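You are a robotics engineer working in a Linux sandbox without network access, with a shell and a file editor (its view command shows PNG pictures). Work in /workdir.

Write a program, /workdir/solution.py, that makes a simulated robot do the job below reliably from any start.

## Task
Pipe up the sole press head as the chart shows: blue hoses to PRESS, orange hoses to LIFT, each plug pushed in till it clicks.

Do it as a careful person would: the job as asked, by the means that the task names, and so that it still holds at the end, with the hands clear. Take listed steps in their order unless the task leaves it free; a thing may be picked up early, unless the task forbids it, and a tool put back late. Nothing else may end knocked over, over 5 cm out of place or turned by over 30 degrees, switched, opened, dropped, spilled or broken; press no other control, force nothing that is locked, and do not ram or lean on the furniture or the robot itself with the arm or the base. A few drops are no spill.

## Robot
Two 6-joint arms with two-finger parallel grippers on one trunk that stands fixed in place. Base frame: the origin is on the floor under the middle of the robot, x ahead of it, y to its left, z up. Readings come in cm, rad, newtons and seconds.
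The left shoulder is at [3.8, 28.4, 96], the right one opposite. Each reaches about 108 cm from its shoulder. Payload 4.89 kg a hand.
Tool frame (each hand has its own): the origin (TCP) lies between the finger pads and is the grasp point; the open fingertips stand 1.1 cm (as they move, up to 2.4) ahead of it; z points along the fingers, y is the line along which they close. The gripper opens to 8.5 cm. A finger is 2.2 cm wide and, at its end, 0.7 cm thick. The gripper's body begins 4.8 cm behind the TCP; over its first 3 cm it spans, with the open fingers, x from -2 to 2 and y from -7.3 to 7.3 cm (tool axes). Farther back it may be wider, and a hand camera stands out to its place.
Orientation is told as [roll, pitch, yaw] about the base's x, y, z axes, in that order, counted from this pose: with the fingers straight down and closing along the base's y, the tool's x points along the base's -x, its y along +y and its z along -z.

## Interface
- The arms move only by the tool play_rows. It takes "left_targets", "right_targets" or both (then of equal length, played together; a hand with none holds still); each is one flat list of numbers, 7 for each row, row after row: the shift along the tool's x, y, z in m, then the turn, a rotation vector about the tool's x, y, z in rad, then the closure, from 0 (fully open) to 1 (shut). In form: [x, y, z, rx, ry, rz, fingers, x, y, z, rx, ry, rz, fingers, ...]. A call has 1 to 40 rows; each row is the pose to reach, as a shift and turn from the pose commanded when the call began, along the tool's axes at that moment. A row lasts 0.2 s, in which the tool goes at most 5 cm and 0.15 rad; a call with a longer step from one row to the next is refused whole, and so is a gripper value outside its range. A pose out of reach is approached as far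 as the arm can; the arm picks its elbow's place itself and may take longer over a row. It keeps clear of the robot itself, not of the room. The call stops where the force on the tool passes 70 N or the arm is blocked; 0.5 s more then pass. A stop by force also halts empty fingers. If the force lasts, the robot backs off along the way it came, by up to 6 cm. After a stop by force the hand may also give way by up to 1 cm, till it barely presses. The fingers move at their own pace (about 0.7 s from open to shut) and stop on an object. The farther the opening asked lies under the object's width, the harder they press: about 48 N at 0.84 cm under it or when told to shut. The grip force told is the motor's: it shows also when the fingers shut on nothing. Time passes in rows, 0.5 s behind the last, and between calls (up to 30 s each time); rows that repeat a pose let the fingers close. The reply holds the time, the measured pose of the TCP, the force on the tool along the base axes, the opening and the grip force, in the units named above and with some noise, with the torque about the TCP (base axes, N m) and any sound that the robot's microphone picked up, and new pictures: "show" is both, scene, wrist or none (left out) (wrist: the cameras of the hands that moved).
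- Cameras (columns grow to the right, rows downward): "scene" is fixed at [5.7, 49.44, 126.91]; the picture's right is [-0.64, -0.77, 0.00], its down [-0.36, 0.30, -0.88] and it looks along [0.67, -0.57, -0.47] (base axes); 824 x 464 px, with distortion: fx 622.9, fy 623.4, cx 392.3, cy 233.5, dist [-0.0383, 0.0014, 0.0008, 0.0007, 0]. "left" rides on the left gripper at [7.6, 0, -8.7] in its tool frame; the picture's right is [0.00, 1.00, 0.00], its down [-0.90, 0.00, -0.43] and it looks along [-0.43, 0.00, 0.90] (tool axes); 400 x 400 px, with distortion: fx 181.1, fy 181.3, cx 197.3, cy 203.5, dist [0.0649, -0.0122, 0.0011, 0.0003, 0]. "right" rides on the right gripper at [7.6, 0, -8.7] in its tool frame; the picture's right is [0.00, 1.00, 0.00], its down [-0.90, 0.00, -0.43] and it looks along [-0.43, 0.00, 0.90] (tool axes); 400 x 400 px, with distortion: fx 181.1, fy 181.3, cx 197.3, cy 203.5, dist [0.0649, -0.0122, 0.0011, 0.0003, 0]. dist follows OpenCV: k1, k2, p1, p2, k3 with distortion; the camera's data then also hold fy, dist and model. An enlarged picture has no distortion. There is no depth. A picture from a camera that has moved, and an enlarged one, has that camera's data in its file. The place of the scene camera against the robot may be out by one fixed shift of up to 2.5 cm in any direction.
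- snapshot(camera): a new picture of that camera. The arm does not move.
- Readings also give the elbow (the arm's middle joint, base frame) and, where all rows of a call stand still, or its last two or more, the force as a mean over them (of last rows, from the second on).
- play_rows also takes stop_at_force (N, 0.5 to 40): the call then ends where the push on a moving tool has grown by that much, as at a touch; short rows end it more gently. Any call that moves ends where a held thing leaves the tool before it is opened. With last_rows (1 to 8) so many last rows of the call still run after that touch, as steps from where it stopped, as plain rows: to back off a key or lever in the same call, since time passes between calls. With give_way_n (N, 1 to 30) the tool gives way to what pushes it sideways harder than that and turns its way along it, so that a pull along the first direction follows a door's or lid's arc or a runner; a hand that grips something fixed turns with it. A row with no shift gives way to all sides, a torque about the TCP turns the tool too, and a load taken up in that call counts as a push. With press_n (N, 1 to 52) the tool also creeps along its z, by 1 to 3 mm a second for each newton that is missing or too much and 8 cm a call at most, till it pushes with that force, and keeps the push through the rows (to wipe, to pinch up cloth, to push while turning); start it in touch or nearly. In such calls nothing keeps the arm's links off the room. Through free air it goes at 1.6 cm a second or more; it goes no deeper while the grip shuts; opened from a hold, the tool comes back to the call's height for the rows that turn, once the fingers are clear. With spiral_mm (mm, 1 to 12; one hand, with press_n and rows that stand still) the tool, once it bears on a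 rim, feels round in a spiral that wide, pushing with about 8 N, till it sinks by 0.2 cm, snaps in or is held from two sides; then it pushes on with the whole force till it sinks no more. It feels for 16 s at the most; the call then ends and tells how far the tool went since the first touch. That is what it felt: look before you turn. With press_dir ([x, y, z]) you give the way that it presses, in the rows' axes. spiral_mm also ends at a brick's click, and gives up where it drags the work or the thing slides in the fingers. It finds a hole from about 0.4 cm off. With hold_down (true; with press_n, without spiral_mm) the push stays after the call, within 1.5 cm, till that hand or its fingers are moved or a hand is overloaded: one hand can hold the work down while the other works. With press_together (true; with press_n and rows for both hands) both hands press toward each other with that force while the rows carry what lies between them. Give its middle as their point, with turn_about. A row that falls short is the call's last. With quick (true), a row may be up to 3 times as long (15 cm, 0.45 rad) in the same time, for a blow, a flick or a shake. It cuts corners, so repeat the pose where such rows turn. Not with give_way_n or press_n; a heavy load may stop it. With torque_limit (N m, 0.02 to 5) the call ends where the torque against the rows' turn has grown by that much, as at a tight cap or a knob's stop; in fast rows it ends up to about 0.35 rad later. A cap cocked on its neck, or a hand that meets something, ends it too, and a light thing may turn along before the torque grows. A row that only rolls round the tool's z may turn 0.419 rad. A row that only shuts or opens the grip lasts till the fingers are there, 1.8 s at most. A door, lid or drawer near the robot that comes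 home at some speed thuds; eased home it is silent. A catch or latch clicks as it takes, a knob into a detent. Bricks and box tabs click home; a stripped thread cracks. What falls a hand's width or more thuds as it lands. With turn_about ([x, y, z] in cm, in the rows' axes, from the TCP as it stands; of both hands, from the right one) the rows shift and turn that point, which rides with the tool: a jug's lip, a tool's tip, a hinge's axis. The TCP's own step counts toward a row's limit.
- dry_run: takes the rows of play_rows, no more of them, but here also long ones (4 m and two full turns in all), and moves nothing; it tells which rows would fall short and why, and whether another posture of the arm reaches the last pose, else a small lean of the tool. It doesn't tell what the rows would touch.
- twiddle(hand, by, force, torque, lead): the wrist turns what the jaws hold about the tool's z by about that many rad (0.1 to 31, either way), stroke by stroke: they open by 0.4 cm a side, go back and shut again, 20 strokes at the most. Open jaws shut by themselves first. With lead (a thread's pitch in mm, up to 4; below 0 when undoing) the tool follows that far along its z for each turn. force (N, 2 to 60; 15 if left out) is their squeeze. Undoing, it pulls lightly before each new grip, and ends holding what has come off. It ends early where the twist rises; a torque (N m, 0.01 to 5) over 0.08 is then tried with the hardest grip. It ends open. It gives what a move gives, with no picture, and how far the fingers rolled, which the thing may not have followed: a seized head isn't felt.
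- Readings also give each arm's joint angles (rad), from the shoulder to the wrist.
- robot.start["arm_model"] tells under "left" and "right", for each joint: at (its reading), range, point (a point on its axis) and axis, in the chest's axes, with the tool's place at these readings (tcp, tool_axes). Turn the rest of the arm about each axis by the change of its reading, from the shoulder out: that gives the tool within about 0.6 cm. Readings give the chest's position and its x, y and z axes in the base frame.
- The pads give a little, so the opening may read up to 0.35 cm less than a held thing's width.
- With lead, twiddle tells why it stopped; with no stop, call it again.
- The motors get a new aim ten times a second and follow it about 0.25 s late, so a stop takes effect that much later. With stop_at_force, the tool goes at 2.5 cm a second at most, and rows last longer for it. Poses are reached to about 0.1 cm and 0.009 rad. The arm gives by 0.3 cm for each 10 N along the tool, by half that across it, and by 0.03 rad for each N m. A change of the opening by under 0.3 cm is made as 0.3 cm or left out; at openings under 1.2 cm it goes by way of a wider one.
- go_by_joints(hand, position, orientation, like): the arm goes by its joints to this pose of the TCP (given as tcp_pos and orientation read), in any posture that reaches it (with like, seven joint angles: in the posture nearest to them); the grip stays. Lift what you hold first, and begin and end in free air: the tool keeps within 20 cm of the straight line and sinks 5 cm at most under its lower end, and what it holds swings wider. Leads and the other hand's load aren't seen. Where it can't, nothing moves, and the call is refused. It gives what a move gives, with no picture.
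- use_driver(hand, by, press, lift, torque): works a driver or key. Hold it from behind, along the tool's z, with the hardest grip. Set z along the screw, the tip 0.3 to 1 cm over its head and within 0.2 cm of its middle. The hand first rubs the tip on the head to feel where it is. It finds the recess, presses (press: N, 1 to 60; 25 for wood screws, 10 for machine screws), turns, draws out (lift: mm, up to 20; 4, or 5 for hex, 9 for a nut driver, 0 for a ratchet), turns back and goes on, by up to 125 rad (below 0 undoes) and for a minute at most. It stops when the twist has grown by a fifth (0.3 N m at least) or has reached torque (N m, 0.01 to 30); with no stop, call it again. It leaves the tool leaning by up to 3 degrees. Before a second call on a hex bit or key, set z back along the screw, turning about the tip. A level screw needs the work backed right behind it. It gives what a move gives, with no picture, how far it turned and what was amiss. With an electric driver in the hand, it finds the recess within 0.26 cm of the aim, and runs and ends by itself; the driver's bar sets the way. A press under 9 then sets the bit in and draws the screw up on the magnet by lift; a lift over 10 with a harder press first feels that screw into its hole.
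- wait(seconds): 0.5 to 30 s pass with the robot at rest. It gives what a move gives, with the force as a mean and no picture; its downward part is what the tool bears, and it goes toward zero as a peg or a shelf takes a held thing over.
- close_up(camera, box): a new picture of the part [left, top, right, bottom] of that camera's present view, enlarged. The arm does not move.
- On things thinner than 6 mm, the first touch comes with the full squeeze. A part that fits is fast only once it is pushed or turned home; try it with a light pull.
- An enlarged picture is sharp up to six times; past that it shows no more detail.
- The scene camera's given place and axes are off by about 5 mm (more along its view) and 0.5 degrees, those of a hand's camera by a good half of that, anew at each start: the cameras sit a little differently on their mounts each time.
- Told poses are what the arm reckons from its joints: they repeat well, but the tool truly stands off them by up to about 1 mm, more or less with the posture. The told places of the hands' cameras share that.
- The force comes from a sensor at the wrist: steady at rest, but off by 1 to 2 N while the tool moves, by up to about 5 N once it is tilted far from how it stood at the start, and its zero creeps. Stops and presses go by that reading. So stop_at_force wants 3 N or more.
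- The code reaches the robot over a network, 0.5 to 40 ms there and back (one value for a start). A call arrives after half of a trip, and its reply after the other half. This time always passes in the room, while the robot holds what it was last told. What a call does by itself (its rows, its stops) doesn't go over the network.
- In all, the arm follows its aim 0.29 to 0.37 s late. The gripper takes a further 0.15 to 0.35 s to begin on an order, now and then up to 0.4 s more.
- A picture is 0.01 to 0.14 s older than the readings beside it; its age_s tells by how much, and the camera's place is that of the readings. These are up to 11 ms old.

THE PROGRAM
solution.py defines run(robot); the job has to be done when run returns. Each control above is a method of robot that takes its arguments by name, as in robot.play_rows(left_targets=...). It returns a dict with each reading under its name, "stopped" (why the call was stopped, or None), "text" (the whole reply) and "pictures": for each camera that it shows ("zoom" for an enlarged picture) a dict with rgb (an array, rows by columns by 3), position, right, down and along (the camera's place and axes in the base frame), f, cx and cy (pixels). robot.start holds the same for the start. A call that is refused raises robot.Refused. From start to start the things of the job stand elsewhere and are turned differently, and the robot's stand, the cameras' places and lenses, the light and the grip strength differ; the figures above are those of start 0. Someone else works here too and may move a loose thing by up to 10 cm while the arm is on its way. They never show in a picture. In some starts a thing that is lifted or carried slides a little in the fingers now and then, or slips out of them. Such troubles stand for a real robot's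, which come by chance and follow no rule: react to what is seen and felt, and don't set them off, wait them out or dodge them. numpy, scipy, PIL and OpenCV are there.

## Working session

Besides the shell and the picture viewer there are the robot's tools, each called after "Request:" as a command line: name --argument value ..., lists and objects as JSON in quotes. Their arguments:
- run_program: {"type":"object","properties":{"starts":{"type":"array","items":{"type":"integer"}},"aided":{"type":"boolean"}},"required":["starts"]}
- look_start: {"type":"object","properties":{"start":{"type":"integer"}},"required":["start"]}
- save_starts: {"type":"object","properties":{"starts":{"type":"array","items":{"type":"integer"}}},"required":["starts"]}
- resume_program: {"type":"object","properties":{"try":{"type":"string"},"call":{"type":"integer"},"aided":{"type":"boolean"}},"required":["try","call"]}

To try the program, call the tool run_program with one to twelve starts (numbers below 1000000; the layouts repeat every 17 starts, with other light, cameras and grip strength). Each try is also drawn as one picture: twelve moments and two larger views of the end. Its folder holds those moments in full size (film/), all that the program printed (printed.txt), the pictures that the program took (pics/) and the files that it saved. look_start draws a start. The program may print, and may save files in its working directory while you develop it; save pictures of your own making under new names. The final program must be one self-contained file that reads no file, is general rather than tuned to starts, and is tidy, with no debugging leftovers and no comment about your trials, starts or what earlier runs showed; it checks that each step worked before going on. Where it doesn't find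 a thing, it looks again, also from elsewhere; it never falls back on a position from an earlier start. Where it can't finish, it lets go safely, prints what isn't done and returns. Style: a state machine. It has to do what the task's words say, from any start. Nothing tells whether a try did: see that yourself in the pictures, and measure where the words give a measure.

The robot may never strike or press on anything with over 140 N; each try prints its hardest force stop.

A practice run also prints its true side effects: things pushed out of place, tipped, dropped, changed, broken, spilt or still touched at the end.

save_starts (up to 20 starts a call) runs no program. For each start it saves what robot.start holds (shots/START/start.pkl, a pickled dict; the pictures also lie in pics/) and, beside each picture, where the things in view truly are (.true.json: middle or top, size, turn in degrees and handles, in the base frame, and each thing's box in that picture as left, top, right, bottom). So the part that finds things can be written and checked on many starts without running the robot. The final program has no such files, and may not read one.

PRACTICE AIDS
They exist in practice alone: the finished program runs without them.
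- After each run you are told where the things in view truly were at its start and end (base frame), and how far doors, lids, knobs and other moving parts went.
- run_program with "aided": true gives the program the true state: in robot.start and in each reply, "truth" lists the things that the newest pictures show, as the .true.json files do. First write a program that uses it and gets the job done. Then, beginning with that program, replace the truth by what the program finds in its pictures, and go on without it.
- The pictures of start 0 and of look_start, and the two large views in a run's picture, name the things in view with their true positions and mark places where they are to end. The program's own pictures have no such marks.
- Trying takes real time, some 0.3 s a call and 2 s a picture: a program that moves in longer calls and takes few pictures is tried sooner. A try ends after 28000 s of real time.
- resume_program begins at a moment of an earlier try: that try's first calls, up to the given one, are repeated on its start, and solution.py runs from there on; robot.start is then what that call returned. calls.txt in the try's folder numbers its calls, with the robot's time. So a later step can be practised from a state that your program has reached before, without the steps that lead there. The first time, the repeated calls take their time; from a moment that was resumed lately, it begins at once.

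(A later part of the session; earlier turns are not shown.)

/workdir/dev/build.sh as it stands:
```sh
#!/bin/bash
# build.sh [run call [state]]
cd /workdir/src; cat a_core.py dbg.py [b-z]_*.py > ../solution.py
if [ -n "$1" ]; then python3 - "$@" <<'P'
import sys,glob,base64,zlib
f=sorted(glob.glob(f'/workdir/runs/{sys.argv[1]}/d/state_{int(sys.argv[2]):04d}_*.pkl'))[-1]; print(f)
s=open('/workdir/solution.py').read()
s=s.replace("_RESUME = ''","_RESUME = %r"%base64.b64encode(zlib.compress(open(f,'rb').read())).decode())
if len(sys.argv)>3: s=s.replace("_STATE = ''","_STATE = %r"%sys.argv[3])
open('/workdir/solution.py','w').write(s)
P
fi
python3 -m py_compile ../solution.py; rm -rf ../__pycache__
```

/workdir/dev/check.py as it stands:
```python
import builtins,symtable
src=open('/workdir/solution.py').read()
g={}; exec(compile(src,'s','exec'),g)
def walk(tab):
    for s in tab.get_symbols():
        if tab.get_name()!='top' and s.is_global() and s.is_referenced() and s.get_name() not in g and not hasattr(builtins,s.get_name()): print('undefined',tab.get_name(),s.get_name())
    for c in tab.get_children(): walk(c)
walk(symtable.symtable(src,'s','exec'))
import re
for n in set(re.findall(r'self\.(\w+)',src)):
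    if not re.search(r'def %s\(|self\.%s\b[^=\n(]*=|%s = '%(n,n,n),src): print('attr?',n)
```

```bash
cd /workdir && cat src/g_world.py; sed -n 1,320p src/h_job.py
```

```text
# ---------------------------------------------------------------- keeping clear

# Boxes (low corner, high corner) in the head's frame: the plate, the manifold, the cylinders and the plugs on them.
HEAD_BOXES = [((-4.9, -17.2, -6.1), (28.7, 17.2, -5.0)), ((-3.7, -14.2, -6.1), (4.6, 14.2, 0.0)),
              *(((6.0, y - 2.4, -6.1), (27.5, y + 2.4, 1.6)) for y in (-12, 0, 12)),
              *(((x - 0.8, y - 0.8, z), (x + 0.8, y + 0.8, z + 3.6)) for x, y, z in MOUTHS)]
# The card around its top tile, in tile pitches, with the prop behind it.
CHART_BOX = ((-6.1, -1.9, 0.0), (4.2, 6.0, 2.0))


def hand_balls(opening):
    """Balls (x, y, z, radius) in the tool frame that cover a hand, its camera and its wrist."""
    w = opening / 2
    balls = [(x, s * (w + 0.35), z, 0.55) for s in (-1, 1) for x in (-0.6, 0.6) for z in (1.8, 0.8, -0.3)]
    balls += [ball for s in (-1, 1) for ball in ((0, s * (w + 1.2), -2.2, 1.5), (0, s * (w + 2.2), -4.5, 2.0),
                                                 (0, s * 4, -7.5, 2.6))]
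    balls += [(0, 0, -7, 2.5), (0, 0, -10, 4), (0, 0, -14, 4.2), (0, 0, -19, 4.5), (0, 0, -24, 6),
              (8.3, 0, -10, 2.7), (5, 0, -12.5, 2), (-5.2, 0, -12.5, 2.8)]
    return np.array(balls, float)


def arch(link):
    """Points along the arch that a link's hose makes, in the head's frame."""
    port, inlet = (np.array(SOCKETS[socket]) for socket in link)
    t = np.linspace(0, math.pi, 21)[1:-1, None]
    return port + (inlet - port) * (1 - np.cos(t)) / 2 + (17.2 - 0.22 * np.linalg.norm(inlet - port)) * np.sin(t) ** 0.6 * UP


def sides_of(link):
    """From which sides (1 is left) a hand can come to a link's inlet; away from the link's port first."""
    port, inlet = (SOCKETS[socket][1] for socket in link)
    return [np.sign(inlet)] if inlet else [-np.sign(port), np.sign(port)]


def in_way(link, inlet, side):
    """Whether the arch of a link stands where a hand comes to an inlet from a side."""
    arch = np.linspace(*(SOCKETS[socket] for socket in link), 9)[1:-1] - SOCKETS[inlet]
    return bool(np.any((abs(arch[:, 0]) < 5) & (side * arch[:, 1] > -1.5)))


def box_distance(points, box):
    low, high = np.array(box)
    beyond = np.maximum(low - points, points - high)
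    return np.linalg.norm(np.maximum(beyond, 0), axis=-1) + np.minimum(beyond.max(-1), 0)


def behind_box(eye, points, box):
    """Which points a box hides from an eye, or holds; all in the box's frame."""
    with np.errstate(divide='ignore', invalid='ignore'):
        low, high = ((np.array(corner) - eye) / (points - eye) for corner in box)
    enter, leave = np.minimum(low, high).max(-1), np.maximum(low, high).min(-1)
    return (enter < leave) & (enter < 1) & (leave > 0)


class World:
    """The fixed things: the press head, the bench under it, the chart, and the links whose hoses are in."""

    def __init__(self, head):
        self.head = head
        self.bench = head.p[2] - MOUTH_OVER_BENCH
        self.solids = [(head, box) for box in HEAD_BOXES]
        self.links = set()

    def add_chart(self, chart, pitch):
        self.solids.append((chart, np.array(CHART_BOX) * pitch))

    def at(self, x, y, height):
        """A place given along the head's axes and over the bench."""
        return self.head.world([x, y, height - MOUTH_OVER_BENCH])

    def over_head(self, point):
        return bool(box_distance(self.head.local(point) * [1, 1, 0] - 5.5 * UP, HEAD_BOXES[0]) < 2)

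    def in_the_open(self, point):
        """Whether a point is well clear of the bench and of the fixed things."""
        return point[2] > self.bench + 2 and all(box_distance(solid.local(point), box) > 1.5 for solid, box in self.solids)

    def hidden(self, view, points):
        """Which points a hand's camera can't see, for its own fingers or for the fixed things."""
        rays = points - view.pose.p
        rays /= np.linalg.norm(rays, axis=-1, keepdims=True)
        hidden = np.zeros(points.shape[:-1], bool)
        for middle, radius in view.blockers:
            way = middle - view.pose.p
            hidden |= rays @ way > math.sqrt(way @ way - radius ** 2)
        for pose, box in self.solids:
            hidden |= behind_box(pose.local(view.pose.p), pose.local(points), np.array(box) + [[-0.3], [0.3]])
        return hidden

    def clearance(self, pose, opening):
        """The gap between a hand and the fixed things; the fingers may come down on the bench."""
        balls = hand_balls(opening)
        points, radius = pose.world(balls[:, :3]), balls[:, 3]
        gaps = [box_distance(solid.local(points), box) - radius for solid, box in self.solids]
        return min(np.min(gaps), np.min((points[:, 2] - radius - self.bench)[radius > 1]))


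    def hose_gap(self, pose, opening):
        """The gap between a hand and the arches, which may lean the more the higher they are."""
        balls = hand_balls(opening)
        points = self.head.local(pose.world(balls[:, :3]))
        return min((np.min(np.linalg.norm(points[:, None] - line, axis=2) - balls[:, 3:] - 0.4 - 0.17 * line[:, 2])
                    for line in map(arch, self.links)), default=math.inf)

    def may_snag(self, pose, opening):
        """Whether a hand is where a hose that is in could be stretched to."""
        balls = hand_balls(opening)
        points = self.head.local(pose.world(balls[:, :3])) - 4 * UP
        return any(np.min(sum(np.linalg.norm(points - SOCKETS[socket], axis=1) for socket in link) - balls[:, 3]) < HOSE_LENGTH - 3
                   for link in self.links)

# ---------------------------------------------------------------- the job

TROUBLES_ALLOWED = 12   # for one hose
REPAIRS_ALLOWED = 3


class Job(Body):
    """The state machine: each state is a method that returns the next state, or None at the end."""

    def __init__(self, robot):
        super().__init__(robot)
        self.chart = []         # the links (port, (cylinder, use)) that the chart shows
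        self.todo = []          # those that are still to be made
        self.link = None        # the link in the making, once both hands hold a plug
        self.plugged = []       # its ends (hand, socket, heading) that are home
        self.colour = None      # the colour of the hose in hand
        self.span = None        # its length from the holder's grip to the farther plug
        self.station = None     # where its free plug is hung to be taken
        self.near = self.left   # the hand on that side
        self.failed_spots = []
        self.troubles = 0
        self.repairs = 0
        self.inspected = 0      # how many sounds had been heard at the last inspection

    def parked(self, hand):
        return Pose([52, hand.side * 36, 110], TOOL_ZERO)

    def heading(self, hand):
        """The way a hand faces when it holds a hose over the station."""
        return self.near.side * (-55 if hand is self.near else 36)

    def next_link(self, colour):
        """(count, link): the link of a colour whose arch will be least often in a hand's way."""
        counts = [(sum(in_way(link, later[1], side) for later in self.todo if later != link for side in sides_of(later)), link)
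                  for link in self.todo if COLOUR_OF[link[1][1]] == colour]
        return min(counts, key=lambda count: (count[0], abs(SOCKETS[count[1][1]][1])))

    # -- finding the head and reading the chart

    def survey(self):
        """Find the head from above."""
        for hand in self.hands:
            hand.opening, hand.head = 8.5, None
        for x, y in ((68, 3), (60, -8), (76, 10), (60, 14), (76, -12)):
            self.go({self.left: self.left.eye_at([x, y, 110], leaning(0, 8)), self.right: self.parked(self.right)})
            view = self.look(self.left, [[x - 6, y + 17, 80], [x + 28, y - 23, 80]], tag='over')
            head = find_head(view, np.arange(70, 92, 1.0))
            if head:
                DBG.log('head', head.p)
                self.world = World(head)
                return self.calibrate
        raise Trouble('the press head is not in sight')

    def calibrate(self):
        """Fit each hand's camera, and the head's place as that arm tells it, to the mouths seen from three sides."""
        at = self.world.at
        for hand in self.hands:
            s, shift = hand.side, self.troubles % 3
            views = []
            for eye, R in ((at(6, s * 24, 30), leaning(-s * 80, 32)), (at(0, s * 3, 32), leaning(0, 12)),
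                           (at(-12, s * 2, 27), leaning(0, 32))):
                self.go({hand: hand.eye_at(eye + shift, R), self.other(hand): self.parked(self.other(hand))})
                views.append(self.look(hand, self.world.head.world(MOUTHS), 1.5, tag='cal'))
            hand.head = self.other(hand).head or self.world.head
            for within in (1.5, 0.4):
                sightings = []
                for view in views:
                    view.pose = view.told @ hand.fix
                    pixels = [find_mouth(view, mouth, within) for mouth in hand.head.world(MOUTHS)]
                    seen = [i for i, pixel in enumerate(pixels) if pixel is not None]
                    if len(seen) < 4:
                        return self.again(self.survey, 'too few mouths are in sight')
                    sightings.append((view, MOUTHS[seen], np.array([pixels[i] for i in seen])))
                hand.head, hand.fix, miss = adjust(hand.head, sightings)
            DBG.log('cal', hand.name, [len(x[1]) for x in sightings], hand.head.p, hand.fix.p, np.degrees(turn_vector(hand.fix.R)), miss * 1000)
            if miss > 0.002:
                return self.again(self.survey, 'the mouths do not fit the head')
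        self.world = World(self.left.head.toward(self.right.head, 0.5))
        return self.read_chart

    def read_chart(self):
        """Read from the chart's list which port goes to which cylinder, and in which colour."""
        at = self.world.at
        sightings = []
        for hand, y, height in ((self.right, -12, 36), (self.left, 12, 36), (self.right, -22, 30), (self.left, 22, 30),
                                (self.right, 0, 42), (self.left, 0, 28)):
            other = self.other(hand)
            self.go({hand: hand.eye_at(at(2, y, height), leaning(0, 52)), other: self.parked(other)})
            view = self.look(hand, [at(40, 26, 10), at(40, -30, 10)], tag='chart')
            tiles = find_tiles(view)
            if not tiles:
                continue
            found = [locate_chart([earlier, (view, tiles)]) for earlier in sightings]
            sightings.append((view, tiles))
            for chart, pitch in filter(None, found):
                view = self.look(hand, chart.world(np.array([[0, 0, 0], [1.5, 5, 0]]) * pitch), 2.5, tag='list')
                links = [(row + 1, (read_letter(view, chart, pitch, row), USE_OF[tiles[row][1]])) for row in range(6)]
                DBG.log('chart', chart.p, links)
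                if {inlet for _, inlet in links} == set(SOCKETS) - set(range(1, 7)):
                    self.world.add_chart(chart, pitch)
                    self.chart, self.todo, self.troubles = links, list(links), 0
                    self.go({hand: self.parked(hand)})
                    return self.find
        raise Trouble('the chart cannot be read')

    # -- picking a hose off the bench

    def grasps(self, hand, spot, room):
        """(cost, tool pose, opening) of the ways to take a spot."""
        opening = min(3.2, 2 * (room - 0.9))
        if opening < (2.3 if spot.thick else 1.3):
            return
        out = unit((spot.place - hand.arm.base) * [1, 1, 0])
        failures = sum(np.linalg.norm(spot.place - place) < 1.5 for place in self.failed_spots)
        for lean, sign in itertools.product((0, 8, 15, 22, 32, 42), (-1, 1)):
            R = axes(-UP + math.tan(math.radians(lean)) * out, sign * spot.way)
            roll = abs(R[2, 1])
            if roll > (0.38 if spot.thick else 0.12):
                continue
            low = roll * (opening / 2 + 0.7) + abs(R[2, 0]) * 1.1
            tip = spot.place + R[:, 2] * (self.world.bench + low - spot.place[2]) / R[2, 2]
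            pose = Pose(tip - FINGER_CORNER[2] * R[:, 2], R)
            if not all(hand.arm.reaches(p) for p in (pose, pose.back(9))):
                continue
            if self.world.clearance(pose, opening) < 0.5:
                continue
            brushing = max(0, *(-self.world.hose_gap(pose.back(back), opening) for back in (0, 4, 8)))
            cost = (12 * spot.doubt + 0.8 * (HOSE_LENGTH - spot.length) + 3 * (not spot.thick) + 0.15 * lean + 8 * roll
                    + (sign > 0) + 2 * (3.2 - opening) + 4 * brushing + 15 * failures)
            yield cost, pose, opening

    def options(self, hand, bench, colours):
        """(cost, hand, spot, tool pose, opening) of all the ways to take a hose that lies on a stretch of bench."""
        return [(cost + 5 * self.next_link(colour)[0], hand, spot, pose, opening)
                for colour in colours for spot in bench.spots(colour)
                for cost, pose, opening in self.grasps(hand, spot, bench.room(spot))]

    def find(self):
        """Look over the bench on both sides and choose the hose that is easiest to take."""
        if not self.todo or self.heard('pop', self.inspected):
            return self.inspect
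        if 6 - len(self.todo) >= DBG.limit: return None
        self.link, self.plugged = None, []
        colours = {COLOUR_OF[use] for _, (_, use) in self.todo}
        at = self.world.at
        options = []
        for hand in self.hands:
            hand.opening = 8.5
        for enough, x, y in ((10, -3, 34), (16, 11, 34), (math.inf, 4, 46), (math.inf, 18, 26), (math.inf, -10, 24)):
            self.go({hand: hand.eye_at(at(x, hand.side * y, 36), leaning(0, 14)) for hand in self.hands})
            for hand in self.hands:
                s = hand.side
                view = self.look(hand, [at(x - 7, s * (y - 19), 0), at(x + 32, s * y, 0), at(x - 7, s * (y + 19), 0)], tag='bench')
                options += self.options(hand, Bench(view, at(x + 14, s * y, 0), 25, self.world.hidden), colours)
            if options and min(option[0] for option in options) < enough:
                cost, self.near, self.spot, self.grasp, self.near.opening = min(options, key=lambda option: option[0])
                DBG.log('pick', self.spot.colour, self.near.name, cost, self.spot.place, self.spot.thick, self.spot.length, self.grasp.R[:, 2])
                return self.pick
        self.troubles += TROUBLES_ALLOWED // 3
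        raise Trouble('no hose is in sight and in reach')

    def pick(self):
        """Look again from close by, then pinch the hose off the bench."""
        hand, spot = self.near, self.spot
        high = Pose(hand.aim.p, self.grasp.R)
        self.move({hand: hand.way_to(high) + [self.grasp.back(9)],
                   self.other(hand): self.parked(self.other(hand))})
        view = self.look(hand, spot.place, 8, tag='pick')
        bench = Bench(view, spot.place * [1, 1, 0] + self.world.bench * UP, 11, self.world.hidden)
        same = [option for option in self.options(hand, bench, [spot.colour])
                if option[2].thick == spot.thick and np.linalg.norm(option[2].place - spot.place) < 1.5
                and abs(option[3].R[:, 0] @ self.grasp.R[:, 0] - 1) < 0.1]
        DBG.log('  near', [(o[0], o[2].place) for o in same][:3], spot.way)
        if same:
            _, _, _, self.grasp, hand.opening = min(same, key=lambda option: option[0])
        elif not bench.has(spot):
            raise Trouble('the hose is no longer there')
        self.failed_spots.append(spot.place)
        down = self.grasp.R[:, 2]
        self.move({hand: self.grasp.back(2)})
        self.touch(hand, self.grasp.back(-0.6), 0.3, 4)
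        DBG.log('  touch', (hand.pose.p - self.grasp.p) @ down, self.reply['stopped'] is not None, hand.force)
        if (hand.pose.p - self.grasp.p) @ down < -0.5:
            raise Trouble('a finger came down on something')
        self.move({hand: hand.pose.shifted(0.15 * UP)})
        self.fingers(hand, 0)
        DBG.log('  width', hand.width, hand.force)
        if not (1.2 < hand.width < 1.8 if spot.thick else 0.25 < hand.width < 0.9):
            self.fingers(hand, 2.5)
            raise Trouble('the fingers missed the hose')
        hand.hold = 'flipped' if self.grasp.R[:, 0] @ spot.way > 0 else 'flat'
        self.colour, self.span = spot.colour, spot.length
        self.failed_spots.pop()
        self.station = self.choose_station()
        self.move({hand: hand.aim.shifted(14 * UP - 8 * down * [1, 1, 0])}, step=2.5)
        return self.hang

    def choose_station(self):
        """A place beside the head that both hands reach."""
        far = self.other(self.near)
        for x in range(6, -3, -1):
            station = self.world.at(x, self.near.side * 29, 8)
            if far.arm.reaches(Pose(station, leaning(self.heading(far), SLANT - 4)), 6):
                break
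        return station

    # -- passing the hose between the hands

    def hanging(self, hand, drop):
        """The tool pose at which a hose drops so far from a hand to the station, curving away from that hand."""
        way = level(self.near.side * (-55 if hand is self.near else 58))
        for tilt in range(15, 60, 5):
            pose = Pose(self.station - 7 * way + drop * UP, hand.leading(self.heading(hand), tilt))
            if hand.arm.reaches(pose, 2.5):
                break
        return pose

    def hang(self):
        """Lift the hose clear with the one hand that holds it, and let it hang over the station."""
        hand = next(hand for hand in self.hands if hand.hold)
        goal = self.hanging(hand, self.span - (6 if hand.plug else 2.5))
        among_hoses = self.world.over_head(hand.aim.p)
        if among_hoses:
            self.leave([hand], 22, 10)
        height = max(goal.p[2], self.world.bench + 32) + 8 * among_hoses
        rising = (Pose(hand.aim.toward(goal, part).p, axes((1 - part) * hand.aim.R[:, 2] + part * goal.R[:, 2], hand.aim.R[:, 0]))
                  for part in np.arange(0, 1.01, 0.1))
        way = [pose for pose in (pose.at_level(height) for pose in rising) if hand.arm.reaches(pose, 2.5)][:1]
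        if among_hoses and way:
            self.move({hand: way.pop()}, wary=True)
        over = goal.at_level(height) if hand.arm.reaches(goal.at_level(height), 2.5) else goal
        self.move({hand: [*way, *hand.way_to(over, *way), goal]}, step=2.5)
        return self.take

    def sight_plug(self, hand, heading, margin):
        """The lowest plug that hangs at rest near the station, with two views that show it, or None."""
        def possible(place):
            return np.linalg.norm(place - self.station) < margin + 4 and self.world.in_the_open(place)

        views = []
        for aside, height in ((-9, 20), (9, 20), (0, 29), (0, 12)):
            eye = self.station - 27 * level(heading) + aside * level(heading + 90) * self.near.side + height * UP
            self.go({hand: hand.eye_at(eye, leaning(heading, 42))})
            if not views:
                self.wait(4.5 if self.other(hand).plug else 7.0)
            view = self.look(hand, self.station, margin, tag='hang')
            for earlier in views[::-1]:
                plug = find_hanging_plug([earlier, view], self.colour, self.station, possible)
                if plug:
                    return plug, [earlier, view]
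            views.append(view)
        return None

    def grip_on(self, hand, plug, heading):
        """The tool pose that takes a hanging plug clear of all hoses and nearest to a heading, or None."""
        hose = plug.world([0, 0, -4]) + np.arange(0, 20)[:, None] * UP
        balls = hand_balls(hand.opening)
        balls = balls[balls[:, 2] < -6]
        for aside in self.near.side * np.radians([0, 15, -15, 30, 50, 70]):
            pose = Pose(plug.p, axes(plug.R[:, 2], -level(heading)) @ turn([0, 0, aside])) @ GRIP.inverse()
            gaps = np.linalg.norm(pose.local(hose)[:, None] - balls[:, :3], axis=2) - balls[:, 3]
            if gaps.min() > 0.6 and all(hand.arm.reaches(p) and self.world.clearance(p, hand.opening) > 0.5
                                        and self.world.hose_gap(p, hand.opening) > 0 for p in (pose, pose.back(6))):
                return pose
        return None

    def take(self):
        """Take the hanging plug with the free hand, in the grip that plugs it in."""
        holder = next(hand for hand in self.hands if hand.hold)
        hand = self.other(holder)
        heading = self.near.side * (-20 if hand is self.near else 36)
        hand.opening = 4.5
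        for attempt in range(4):
            plug, views = self.sight_plug(hand, heading, 13 + 3 * attempt) or (None, None)
            off = plug.p - self.station if plug else np.array([0, 0, (-5, 10, -5, 0)[attempt]])
            grip = plug and np.linalg.norm(off[:2]) < 7 and -3 < off[2] < 8 and self.grip_on(hand, plug, heading)
            if grip:
                break
            shifts = [-off * [part, part, 1] + 2 * attempt * UP * (plug is not None) for part in (1, 0.7, 0.4, 0)]
            shifts = [shift for shift in shifts if holder.arm.reaches(holder.aim.shifted(shift))]
            brush_bench = [holder.aim.shifted(-9 * UP)] if attempt and not plug else []
            if shifts:
                self.move({holder: brush_bench + [holder.aim.shifted(shifts[0])]}, step=1.0)
        else:
            self.lay_down()
            raise Trouble('the hanging plug cannot be taken')
        back = (grip @ GRIP).R[:, 0]
        self.go({hand: grip.back(6)})
        for _ in range(3):
            better, score, miss = fit_plug(views + [self.look(hand, plug.p, 3.5, tag='pre')], self.colour, plug, 8)
            DBG.log('  pre', better.p - plug.p, better.R[:, 2], score, miss, 'tilt', angle(grip.R[:, 2], -UP), 'aside', angle(back * [1, 1, 0], -level(heading)))
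            if score > 1.8 and miss < 0.2:
                break
            self.wait(1.3)
        else:
            raise Trouble('the hanging plug does not keep still')
        self.move({hand: Pose(better.p, axes(better.R[:, 2], back)) @ GRIP.inverse()}, step=1.5)
        self.look(hand, better.p, 3.5, tag='at')
        self.fingers(hand, 0)
        if not 1.2 < hand.width < 1.8:
            self.fingers(hand, 4.5)
            raise Trouble('the fingers missed the plug')
        hand.hold, hand.plug = 'upright', GRIP
        self.look(hand, better.p, 3.5, tag='held'); DBG.gauge(self, hand, None)
        DBG.log('  drop', holder.pose.p - better.p)
        if not holder.plug:
            self.span = min(np.linalg.norm(holder.pose.p - better.p) + 2, HOSE_LENGTH)
        return self.carry if holder.plug else self.pass_over

    def pass_over(self):
        """One hand lifts its plug; the other lowers its end to where it will hang, and lets go."""
        keeper = max(self.hands, key=lambda hand: (hand.plug is not None, hand is not self.near))
        old = self.other(keeper)
        heading = self.heading(old)
        span = self.span
        high = self.hanging(keeper, span - 6)
        aside = Pose(self.station - 13 * level(heading) + 0.4 * span * UP, old.aim.R)
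        low = Pose(self.station - (2 + (HOSE_LENGTH - span) / 3) * level(heading) + 5 * UP,
                   old.leading(heading, 35 if old.hold == 'upright' else 60))
```

```bash
cd /workdir && sed -n 321,640p src/h_job.py
```

```text
        first = aside.at_level(min(old.aim.p[2], self.station[2] + span - 12))
        self.move({old: [first, aside, low], keeper: [keeper.aim.shifted(3 * UP), high]}, step=2.5)
        DBG.scene(self, 'pass')
        self.fingers(old, 4.5)
        self.span = HOSE_LENGTH
        self.move({old: old.aim.back(7)})
        return self.hang if span < HOSE_LENGTH - 3 else self.take

    def lay_down(self):
        """Lower the hose to the bench at the station, unless it is plugged in, and let it go."""
        holders = [hand for hand in self.hands if hand.hold]
        if holders and not self.plugged:
            lows = {hand: Pose(self.station - 6 * level(self.heading(hand)) * (len(holders) - 1) - UP,
                               hand.leading(self.heading(hand), 40)) for hand in holders}
            self.go({hand: low.at_level(hand.aim.p[2]) for hand, low in lows.items()})
            self.move(lows, step=1.5)
        for hand in holders:
            self.fingers(hand, 4.5)

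    # -- plugging in

    def ends(self, link):
        """(hand, socket, heading) for both ends of a link: the cylinder's from the side, the port from the front."""
        port, inlet = link
        side = min(sides_of(link), key=lambda side: sum(in_way(made, inlet, side) for made in self.world.links - {link}))
        outer = self.left if side > 0 else self.right
        for heading in -side * np.arange(90, 45, -10):
            if outer.arm.reaches(upright(self.world.head.world(SOCKETS[inlet]), heading) @ GRIP.inverse(), 3):
                break
        return [(outer, inlet, heading), (self.other(outer), port, 10 * side)]

    def over(self, hand, socket, heading, height):
        """The tool pose that holds the hand's plug upright with its tip at a height over a mouth."""
        return hand.holding(hand.head.world(SOCKETS[socket]) + (height + TIP[2]) * UP, heading)

    def tip(self, hand, socket):
        """Where the tip of a hand's plug is, from a mouth."""
        return (hand.pose @ hand.plug).world(TIP) - hand.head.world(SOCKETS[socket])

    def side_by_side(self, apart):
        """Poses of both hands at the same height over the station."""
        across = level(self.near.side * 85) * apart / 2
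        return {hand: hand.holding(self.station + 20 * UP + (across if hand is self.near else -across), self.heading(hand))
                for hand in self.hands}

    def gauging(self):
        """Poses of both hands in which the next plug is near its socket, and the other hand sees it from the side."""
        (outer, inlet, heading), (inner, port, inner_heading) = self.ends(self.link)
        if self.plugged:
            held = self.over(inner, port, inner_heading, 11)
            sight = -66 * outer.side
            eye = (held @ inner.plug).p - 24 * level(sight) + 4 * UP
            return {inner: held, outer: outer.eye_at(eye, leaning(sight, 62))}
        held = self.over(outer, (inlet[0], 'PRESS'), heading, 14)
        place = (held @ outer.plug).p + 15 * level(-135 * outer.side)
        return {outer: held, inner: inner.holding(place, -5 * outer.side)}

    def carry(self):
        """Choose the hose's link and bring both plugs over the head."""
        _, self.link = self.next_link(self.colour)
        DBG.log('link', self.link)
        ways = {hand: [pose.shifted(3 * UP)] for hand, pose in self.gauging().items()}
        lower, upper = sorted(self.hands, key=lambda hand: hand.aim.p[2])
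        if upper.aim.p[2] > lower.aim.p[2] + 12:
            level_poses = self.side_by_side(18)
            away = level(self.heading(lower)) * -8 + 6 * UP
            ways[lower][:0] = [lower.aim.shifted(away), level_poses[lower]]
            ways[upper][:0] = [upper.aim, level_poses[upper]]
        self.move(ways, step=2.5)
        return self.gauge

    def gauge(self):
        """Measure with the other hand's camera, against three backgrounds, how the next plug sits in the fingers."""
        hand = self.ends(self.link)[len(self.plugged)][0]
        other = self.other(hand)
        poses = self.gauging()
        pivot = (poses[hand] @ hand.plug).p
        views = []
        for degrees in (9, 0, -9):
            self.go({each: pose.swung(pivot, math.radians(degrees) * other.side * UP) for each, pose in poses.items()}, step=2.5)
            tool = other.head @ hand.head.inverse() @ hand.pose
            views.append(self.look(other, (tool @ GRIP).world([0, 0, 0.5]), 4, tag='side'))
            views[-1].pose = tool.inverse() @ views[-1].pose
            DBG.tool(tool)
        hand.plug = gauge_plug(views, self.colour, hand.width)
        DBG.gauge(self, hand, hand.plug)
        if hand.plug:
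            corner = hand.plug.local(FINGER_CORNER)
            if -0.7 < corner[2] < 2.0 and abs(corner[0]) < 1.4 and -22 < angle(hand.plug.R[:, 2], UP) - SLANT < 15:
                return self.enter
        hand.plug = None
        raise Trouble('a plug sits badly in the fingers')

    def enter(self):
        """Set the next plug's stem into its mouth."""
        hand, socket, heading = self.ends(self.link)[len(self.plugged)]
        other = self.other(hand)
        ahead, aside = ((0, 0), (0, 0), (0.3, 0), (-0.3, 0), (0, 0.25), (0, -0.25))[self.troubles % 6]
        off = ahead * level(heading) + aside * level(heading + 90)
        way = [self.over(hand, socket, heading, height) for height in (10, 2)]
        if other.hold:
            waiting = self.over(*self.ends(self.link)[1], 11)
            clear = [waiting.shifted([-2.5, 0, 4]), waiting]
        else:
            clear = other.aim.back(6)
        self.move({hand: way, other: clear}, step=2)
        self.move({hand: self.over(hand, socket, heading, 0.7).shifted(off)}, step=0.7)
        self.look(hand, hand.head.world(SOCKETS[socket]) + 2 * UP, 3.5, tag='hover'); DBG.gauge(self, hand, None)
        self.rest_force = hand.force
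        self.touch(hand, self.over(hand, socket, heading, -1.0).shifted(off), 0.2, 6)
        DBG.log('enter', hand.name, socket, 'down', self.tip(hand, socket), hand.force - self.rest_force)
        touch = self.tip(hand, socket)[2]
        if touch > -0.3:
            down = [float(v) for v in hand.aim.R.T @ -UP]
            self.play({hand: [hand.aim] * 2}, press_n=8, spiral_mm=4, press_dir=down)
            DBG.log('  spiral', self.tip(hand, socket), hand.force - self.rest_force, self.reply['stopped'], self.reply['t'])
        tip = self.tip(hand, socket)
        if -1.25 < tip[2] < max(-0.3, touch - 0.18) and np.linalg.norm(tip[:2]) < 0.75:
            return self.push
        self.look(hand, hand.head.world(SOCKETS[socket]) + 2 * UP, 3.5, tag='missed')
        self.draw_out(hand)
        raise Trouble(f'the plug does not find socket {socket}')

    def draw_out(self, hand):
        """Lift a plug straight up out of its socket, in steps that take up the load slowly."""
        start = hand.pose
        for rise in np.arange(0, 6.1, 0.75):
            self.play({hand: [start.shifted(rise * UP)]}, loaded=True)
            if hand.pose.p[2] > start.p[2] + 2.5:
                break
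        hand.aim = hand.pose

    def push(self):
        """Push the entered plug down in small steps till it clicks, and rock it where it binds."""
        hand, socket, heading = end = self.ends(self.link)[len(self.plugged)]
        since = len(self.sounds) - 2
        if hand.plug.local(FINGER_CORNER)[2] > 1.2 and not self.heard('snap', since):
            depth = self.tip(hand, socket)[2]
            self.fingers(hand, 2.2)
            self.close_on(hand, socket, heading, depth)
        home = hand.pose.p
        rocks = [(30, 4), (30, -8), (30, 4), (39, -8), (39, 16), (39, -8), (47, 5), (47, -10), (47, 5)]
        for _ in range(28):
            force = hand.force - self.rest_force
            if self.heard('snap', since) or not rocks or self.tip(hand, socket)[2] < -STEM - 0.8:
                break
            aim = hand.aim.shifted((0.7 * (home - hand.pose.p) + 0.015 * force) * [1, 1, 0])
            if force[2] < rocks[0][0]:
                self.play({hand: [aim.shifted(-0.45 * UP)]}, loaded=True)
            else:
                rocked = aim.swung((aim @ hand.plug).world(TIP - [0, 0, 0.5]), math.radians(rocks.pop(0)[1]) * aim.R[:, 1])
                home = home + rocked.p - aim.p
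                self.play({hand: [aim.toward(rocked, (i + 1) / 4) for i in range(4)]}, loaded=True)
            DBG.log('  push', self.tip(hand, socket), hand.force - self.rest_force, hand.width, len(rocks))
        self.play({hand: [hand.pose]}, loaded=True)
        if self.heard('snap', since):
            self.plugged.append(end)
            self.world.links.add(self.link)
            return self.let_go
        self.look(hand, hand.head.world(SOCKETS[socket]) + 2 * UP, 3.5, tag='nosnap'); DBG.gauge(self, hand, None)
        self.draw_out(hand)
        raise Trouble(f'the plug does not click in socket {socket}')

    def close_on(self, hand, socket, heading, depth):
        """Grip the plug that stands in a socket with its tip at a depth."""
        self.move({hand: self.over(hand, socket, heading, depth)}, wary=True)
        self.fingers(hand, 0)
        if not 1.2 < hand.width < 1.8:
            self.fingers(hand, 2.8)
            raise Trouble(f'the fingers missed the plug in socket {socket}')
        hand.hold, hand.plug = 'upright', GRIP

    def let_go(self):
        """Leave a plug that is home."""
        hand = self.plugged[-1][0]
        self.fingers(hand, 2.6)
        if len(self.plugged) == 2:
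            self.todo.remove(self.link)
            self.link, self.plugged, self.troubles, self.failed_spots = None, [], 0, []
        self.move({hand: hand.aim.back(4)})
        self.leave([hand], 30, 11)
        DBG.scene(self, 'in')
        if self.plugged:
            return self.gauge
        self.go({hand: self.parked(hand)})
        return self.find

    def unplug(self):
        """Pull the hose's one plugged end out again, to hang it over the station."""
        hand, socket, heading = self.plugged[0]
        hand.opening = 3.0
        seated = self.over(hand, socket, heading, -STEM)
        self.move({hand: hand.way_to(seated.back(18).shifted(9 * UP)) + [seated.back(14), seated.back(6)]})
        self.close_on(hand, socket, heading, -STEM)
        self.draw_out(hand)
        self.world.links.discard(self.link)
        self.plugged, self.span = [], HOSE_LENGTH
        self.near = hand
        self.station = self.choose_station()
        return self.hang

    # -- checking and recovering

    def inspect(self):
        """Look from three sides for a mouth that is bare though it was plugged, and make that link again."""
        at = self.world.at
        bare = []
        for hand, eye, R in ((self.left, at(-12, 2, 32), leaning(0, 30)), (self.left, at(6, 26, 34), leaning(-80, 32)),
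                             (self.right, at(6, -26, 34), leaning(80, 32))):
            hand.opening = 8.5
            self.go({hand: hand.eye_at(eye, R), self.other(hand): self.parked(self.other(hand))})
            view = self.look(hand, hand.head.world(MOUTHS), 3, tag='final')
            bare += [socket for socket, mouth in SOCKETS.items() if is_bare(view, hand.head.world(mouth))]
        self.go({hand: self.parked(hand) for hand in self.hands})
        DBG.log('bare', bare)
        enough = 1 if self.heard('pop', self.inspected) else 2
        self.inspected = len(self.sounds)
        bare = [socket for socket in bare if bare.count(socket) >= enough]
        loose = [link for link in self.chart if link not in self.todo and any(socket in bare for socket in link)]
        if not loose:
            return self.find if self.todo else None
        self.link = loose[0]
        self.todo.append(self.link)
        self.colour = COLOUR_OF[self.link[1][1]]
        self.plugged = [end for end in self.ends(self.link) if end[1] not in bare]
        if not self.plugged:
            self.world.links.discard(self.link)
        self.repairs += 1
        if self.repairs > REPAIRS_ALLOWED:
            return None
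        return self.unplug if self.plugged else self.find

    def again(self, state, trouble):
        """Count a trouble; the state to go on with, unless there have been too many."""
        DBG.log('TROUBLE', trouble, self.troubles, [(h.name, h.hold, h.plug is not None, h.width) for h in self.hands], self.reply.get('t'))
        DBG.scene(self, 'trouble')
        self.trouble = trouble
        self.troubles += 1
        return state if self.troubles < TROUBLES_ALLOWED else self.give_up

    def leave(self, hands, height, distance):
        """Bring hands up to a height over the bench, setting out in the first direction in which nothing holds them."""
        lowest = min(hands, key=lambda hand: hand.aim.p[2])
        x, y, z = lowest.aim.R.T
        out = unit((lowest.aim.p - self.world.at(9, 0, 0)) * [1, 1, 0])
        for force, way in itertools.product((10, 40), (-z, out + 0.3 * UP, UP, UP - x, UP + y - z, UP - y - z)):
            rise = self.world.bench + height - lowest.aim.p[2]
            first = np.clip(rise, 4, distance) * unit(way)
            second = first + max(rise - first[2], 0) * UP
            with contextlib.suppress(Blocked):
                self.move({hand: [hand.aim.shifted(first), hand.aim.shifted(second)] for hand in hands}, 2.5, force=force)
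                return
        raise Trouble('a hand cannot get free')

    def clear_hands(self):
        """Take empty hands away, and lift the ones that hold the hose out of the head."""
        for hand in self.hands:
            hand.aim = hand.pose
        for hand in self.hands:
            if self.world and not hand.hold and np.linalg.norm(hand.aim.p - self.parked(hand).p) > 2:
                hand.opening = max(hand.opening, 2.6)
                self.leave([hand], 30, 14)
                self.go({hand: self.parked(hand)})
        holders = [hand for hand in self.hands if hand.hold]
        if any(hand.aim.p[2] < self.world.bench + 20 and (self.world.over_head(hand.aim.p) or self.among_hoses(hand, hand.aim))
               for hand in holders):
            self.leave(holders, 22, 4 if self.plugged else 8)

    def sort_out(self):
        """After a trouble, go on from who holds what."""
        self.clear_hands()
        holders = [hand for hand in self.hands if hand.hold]
        if not self.chart:
            return self.survey
        if self.plugged:
            if holders and holders[0].plug and self.troubles % 6:
                return self.gauge
            self.lay_down()
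            self.clear_hands()
            return self.unplug
        if len(holders) < 2:
            return self.hang if holders else self.find
        if any(self.world.over_head(hand.aim.p) for hand in holders):
            if all(hand.plug for hand in holders) and self.troubles % 6:
                return self.carry
            self.move(self.side_by_side(min(18, self.span - 4)), step=2.5)
        return self.carry if all(hand.plug for hand in holders) else self.pass_over

    def give_up(self):
        """Put the hose down, or failing that let it go where it is, and take the hands away."""
        releases = [functools.partial(self.fingers, hand, 4.5) for hand in self.hands]
        for steps in ((self.clear_hands, self.lay_down), releases, (self.clear_hands,), (self.clear_hands,)):
            with contextlib.suppress(Trouble, self.robot.Refused):
                for step in steps:
                    step()
        return None

    def report(self):
        if not self.chart:
            print(f'Nothing is piped up: {self.trouble}.')
        for port, (cylinder, use) in self.todo:
            print(f'Not done: port {port} to {cylinder} {use}.')


def run(robot):
    job, state = DBG.begin(robot)
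    while state:
        DBG.save(job, state)
        try:
            state = state()
        except (Trouble, robot.Refused) as trouble:
            state = job.again(job.sort_out, trouble)
    job.report()
```

```bash
cd /workdir && dev/build.sh && python3 dev/check.py; rm -rf dev/src_018; cp -r src dev/src_018
```

```text
(no output)
```

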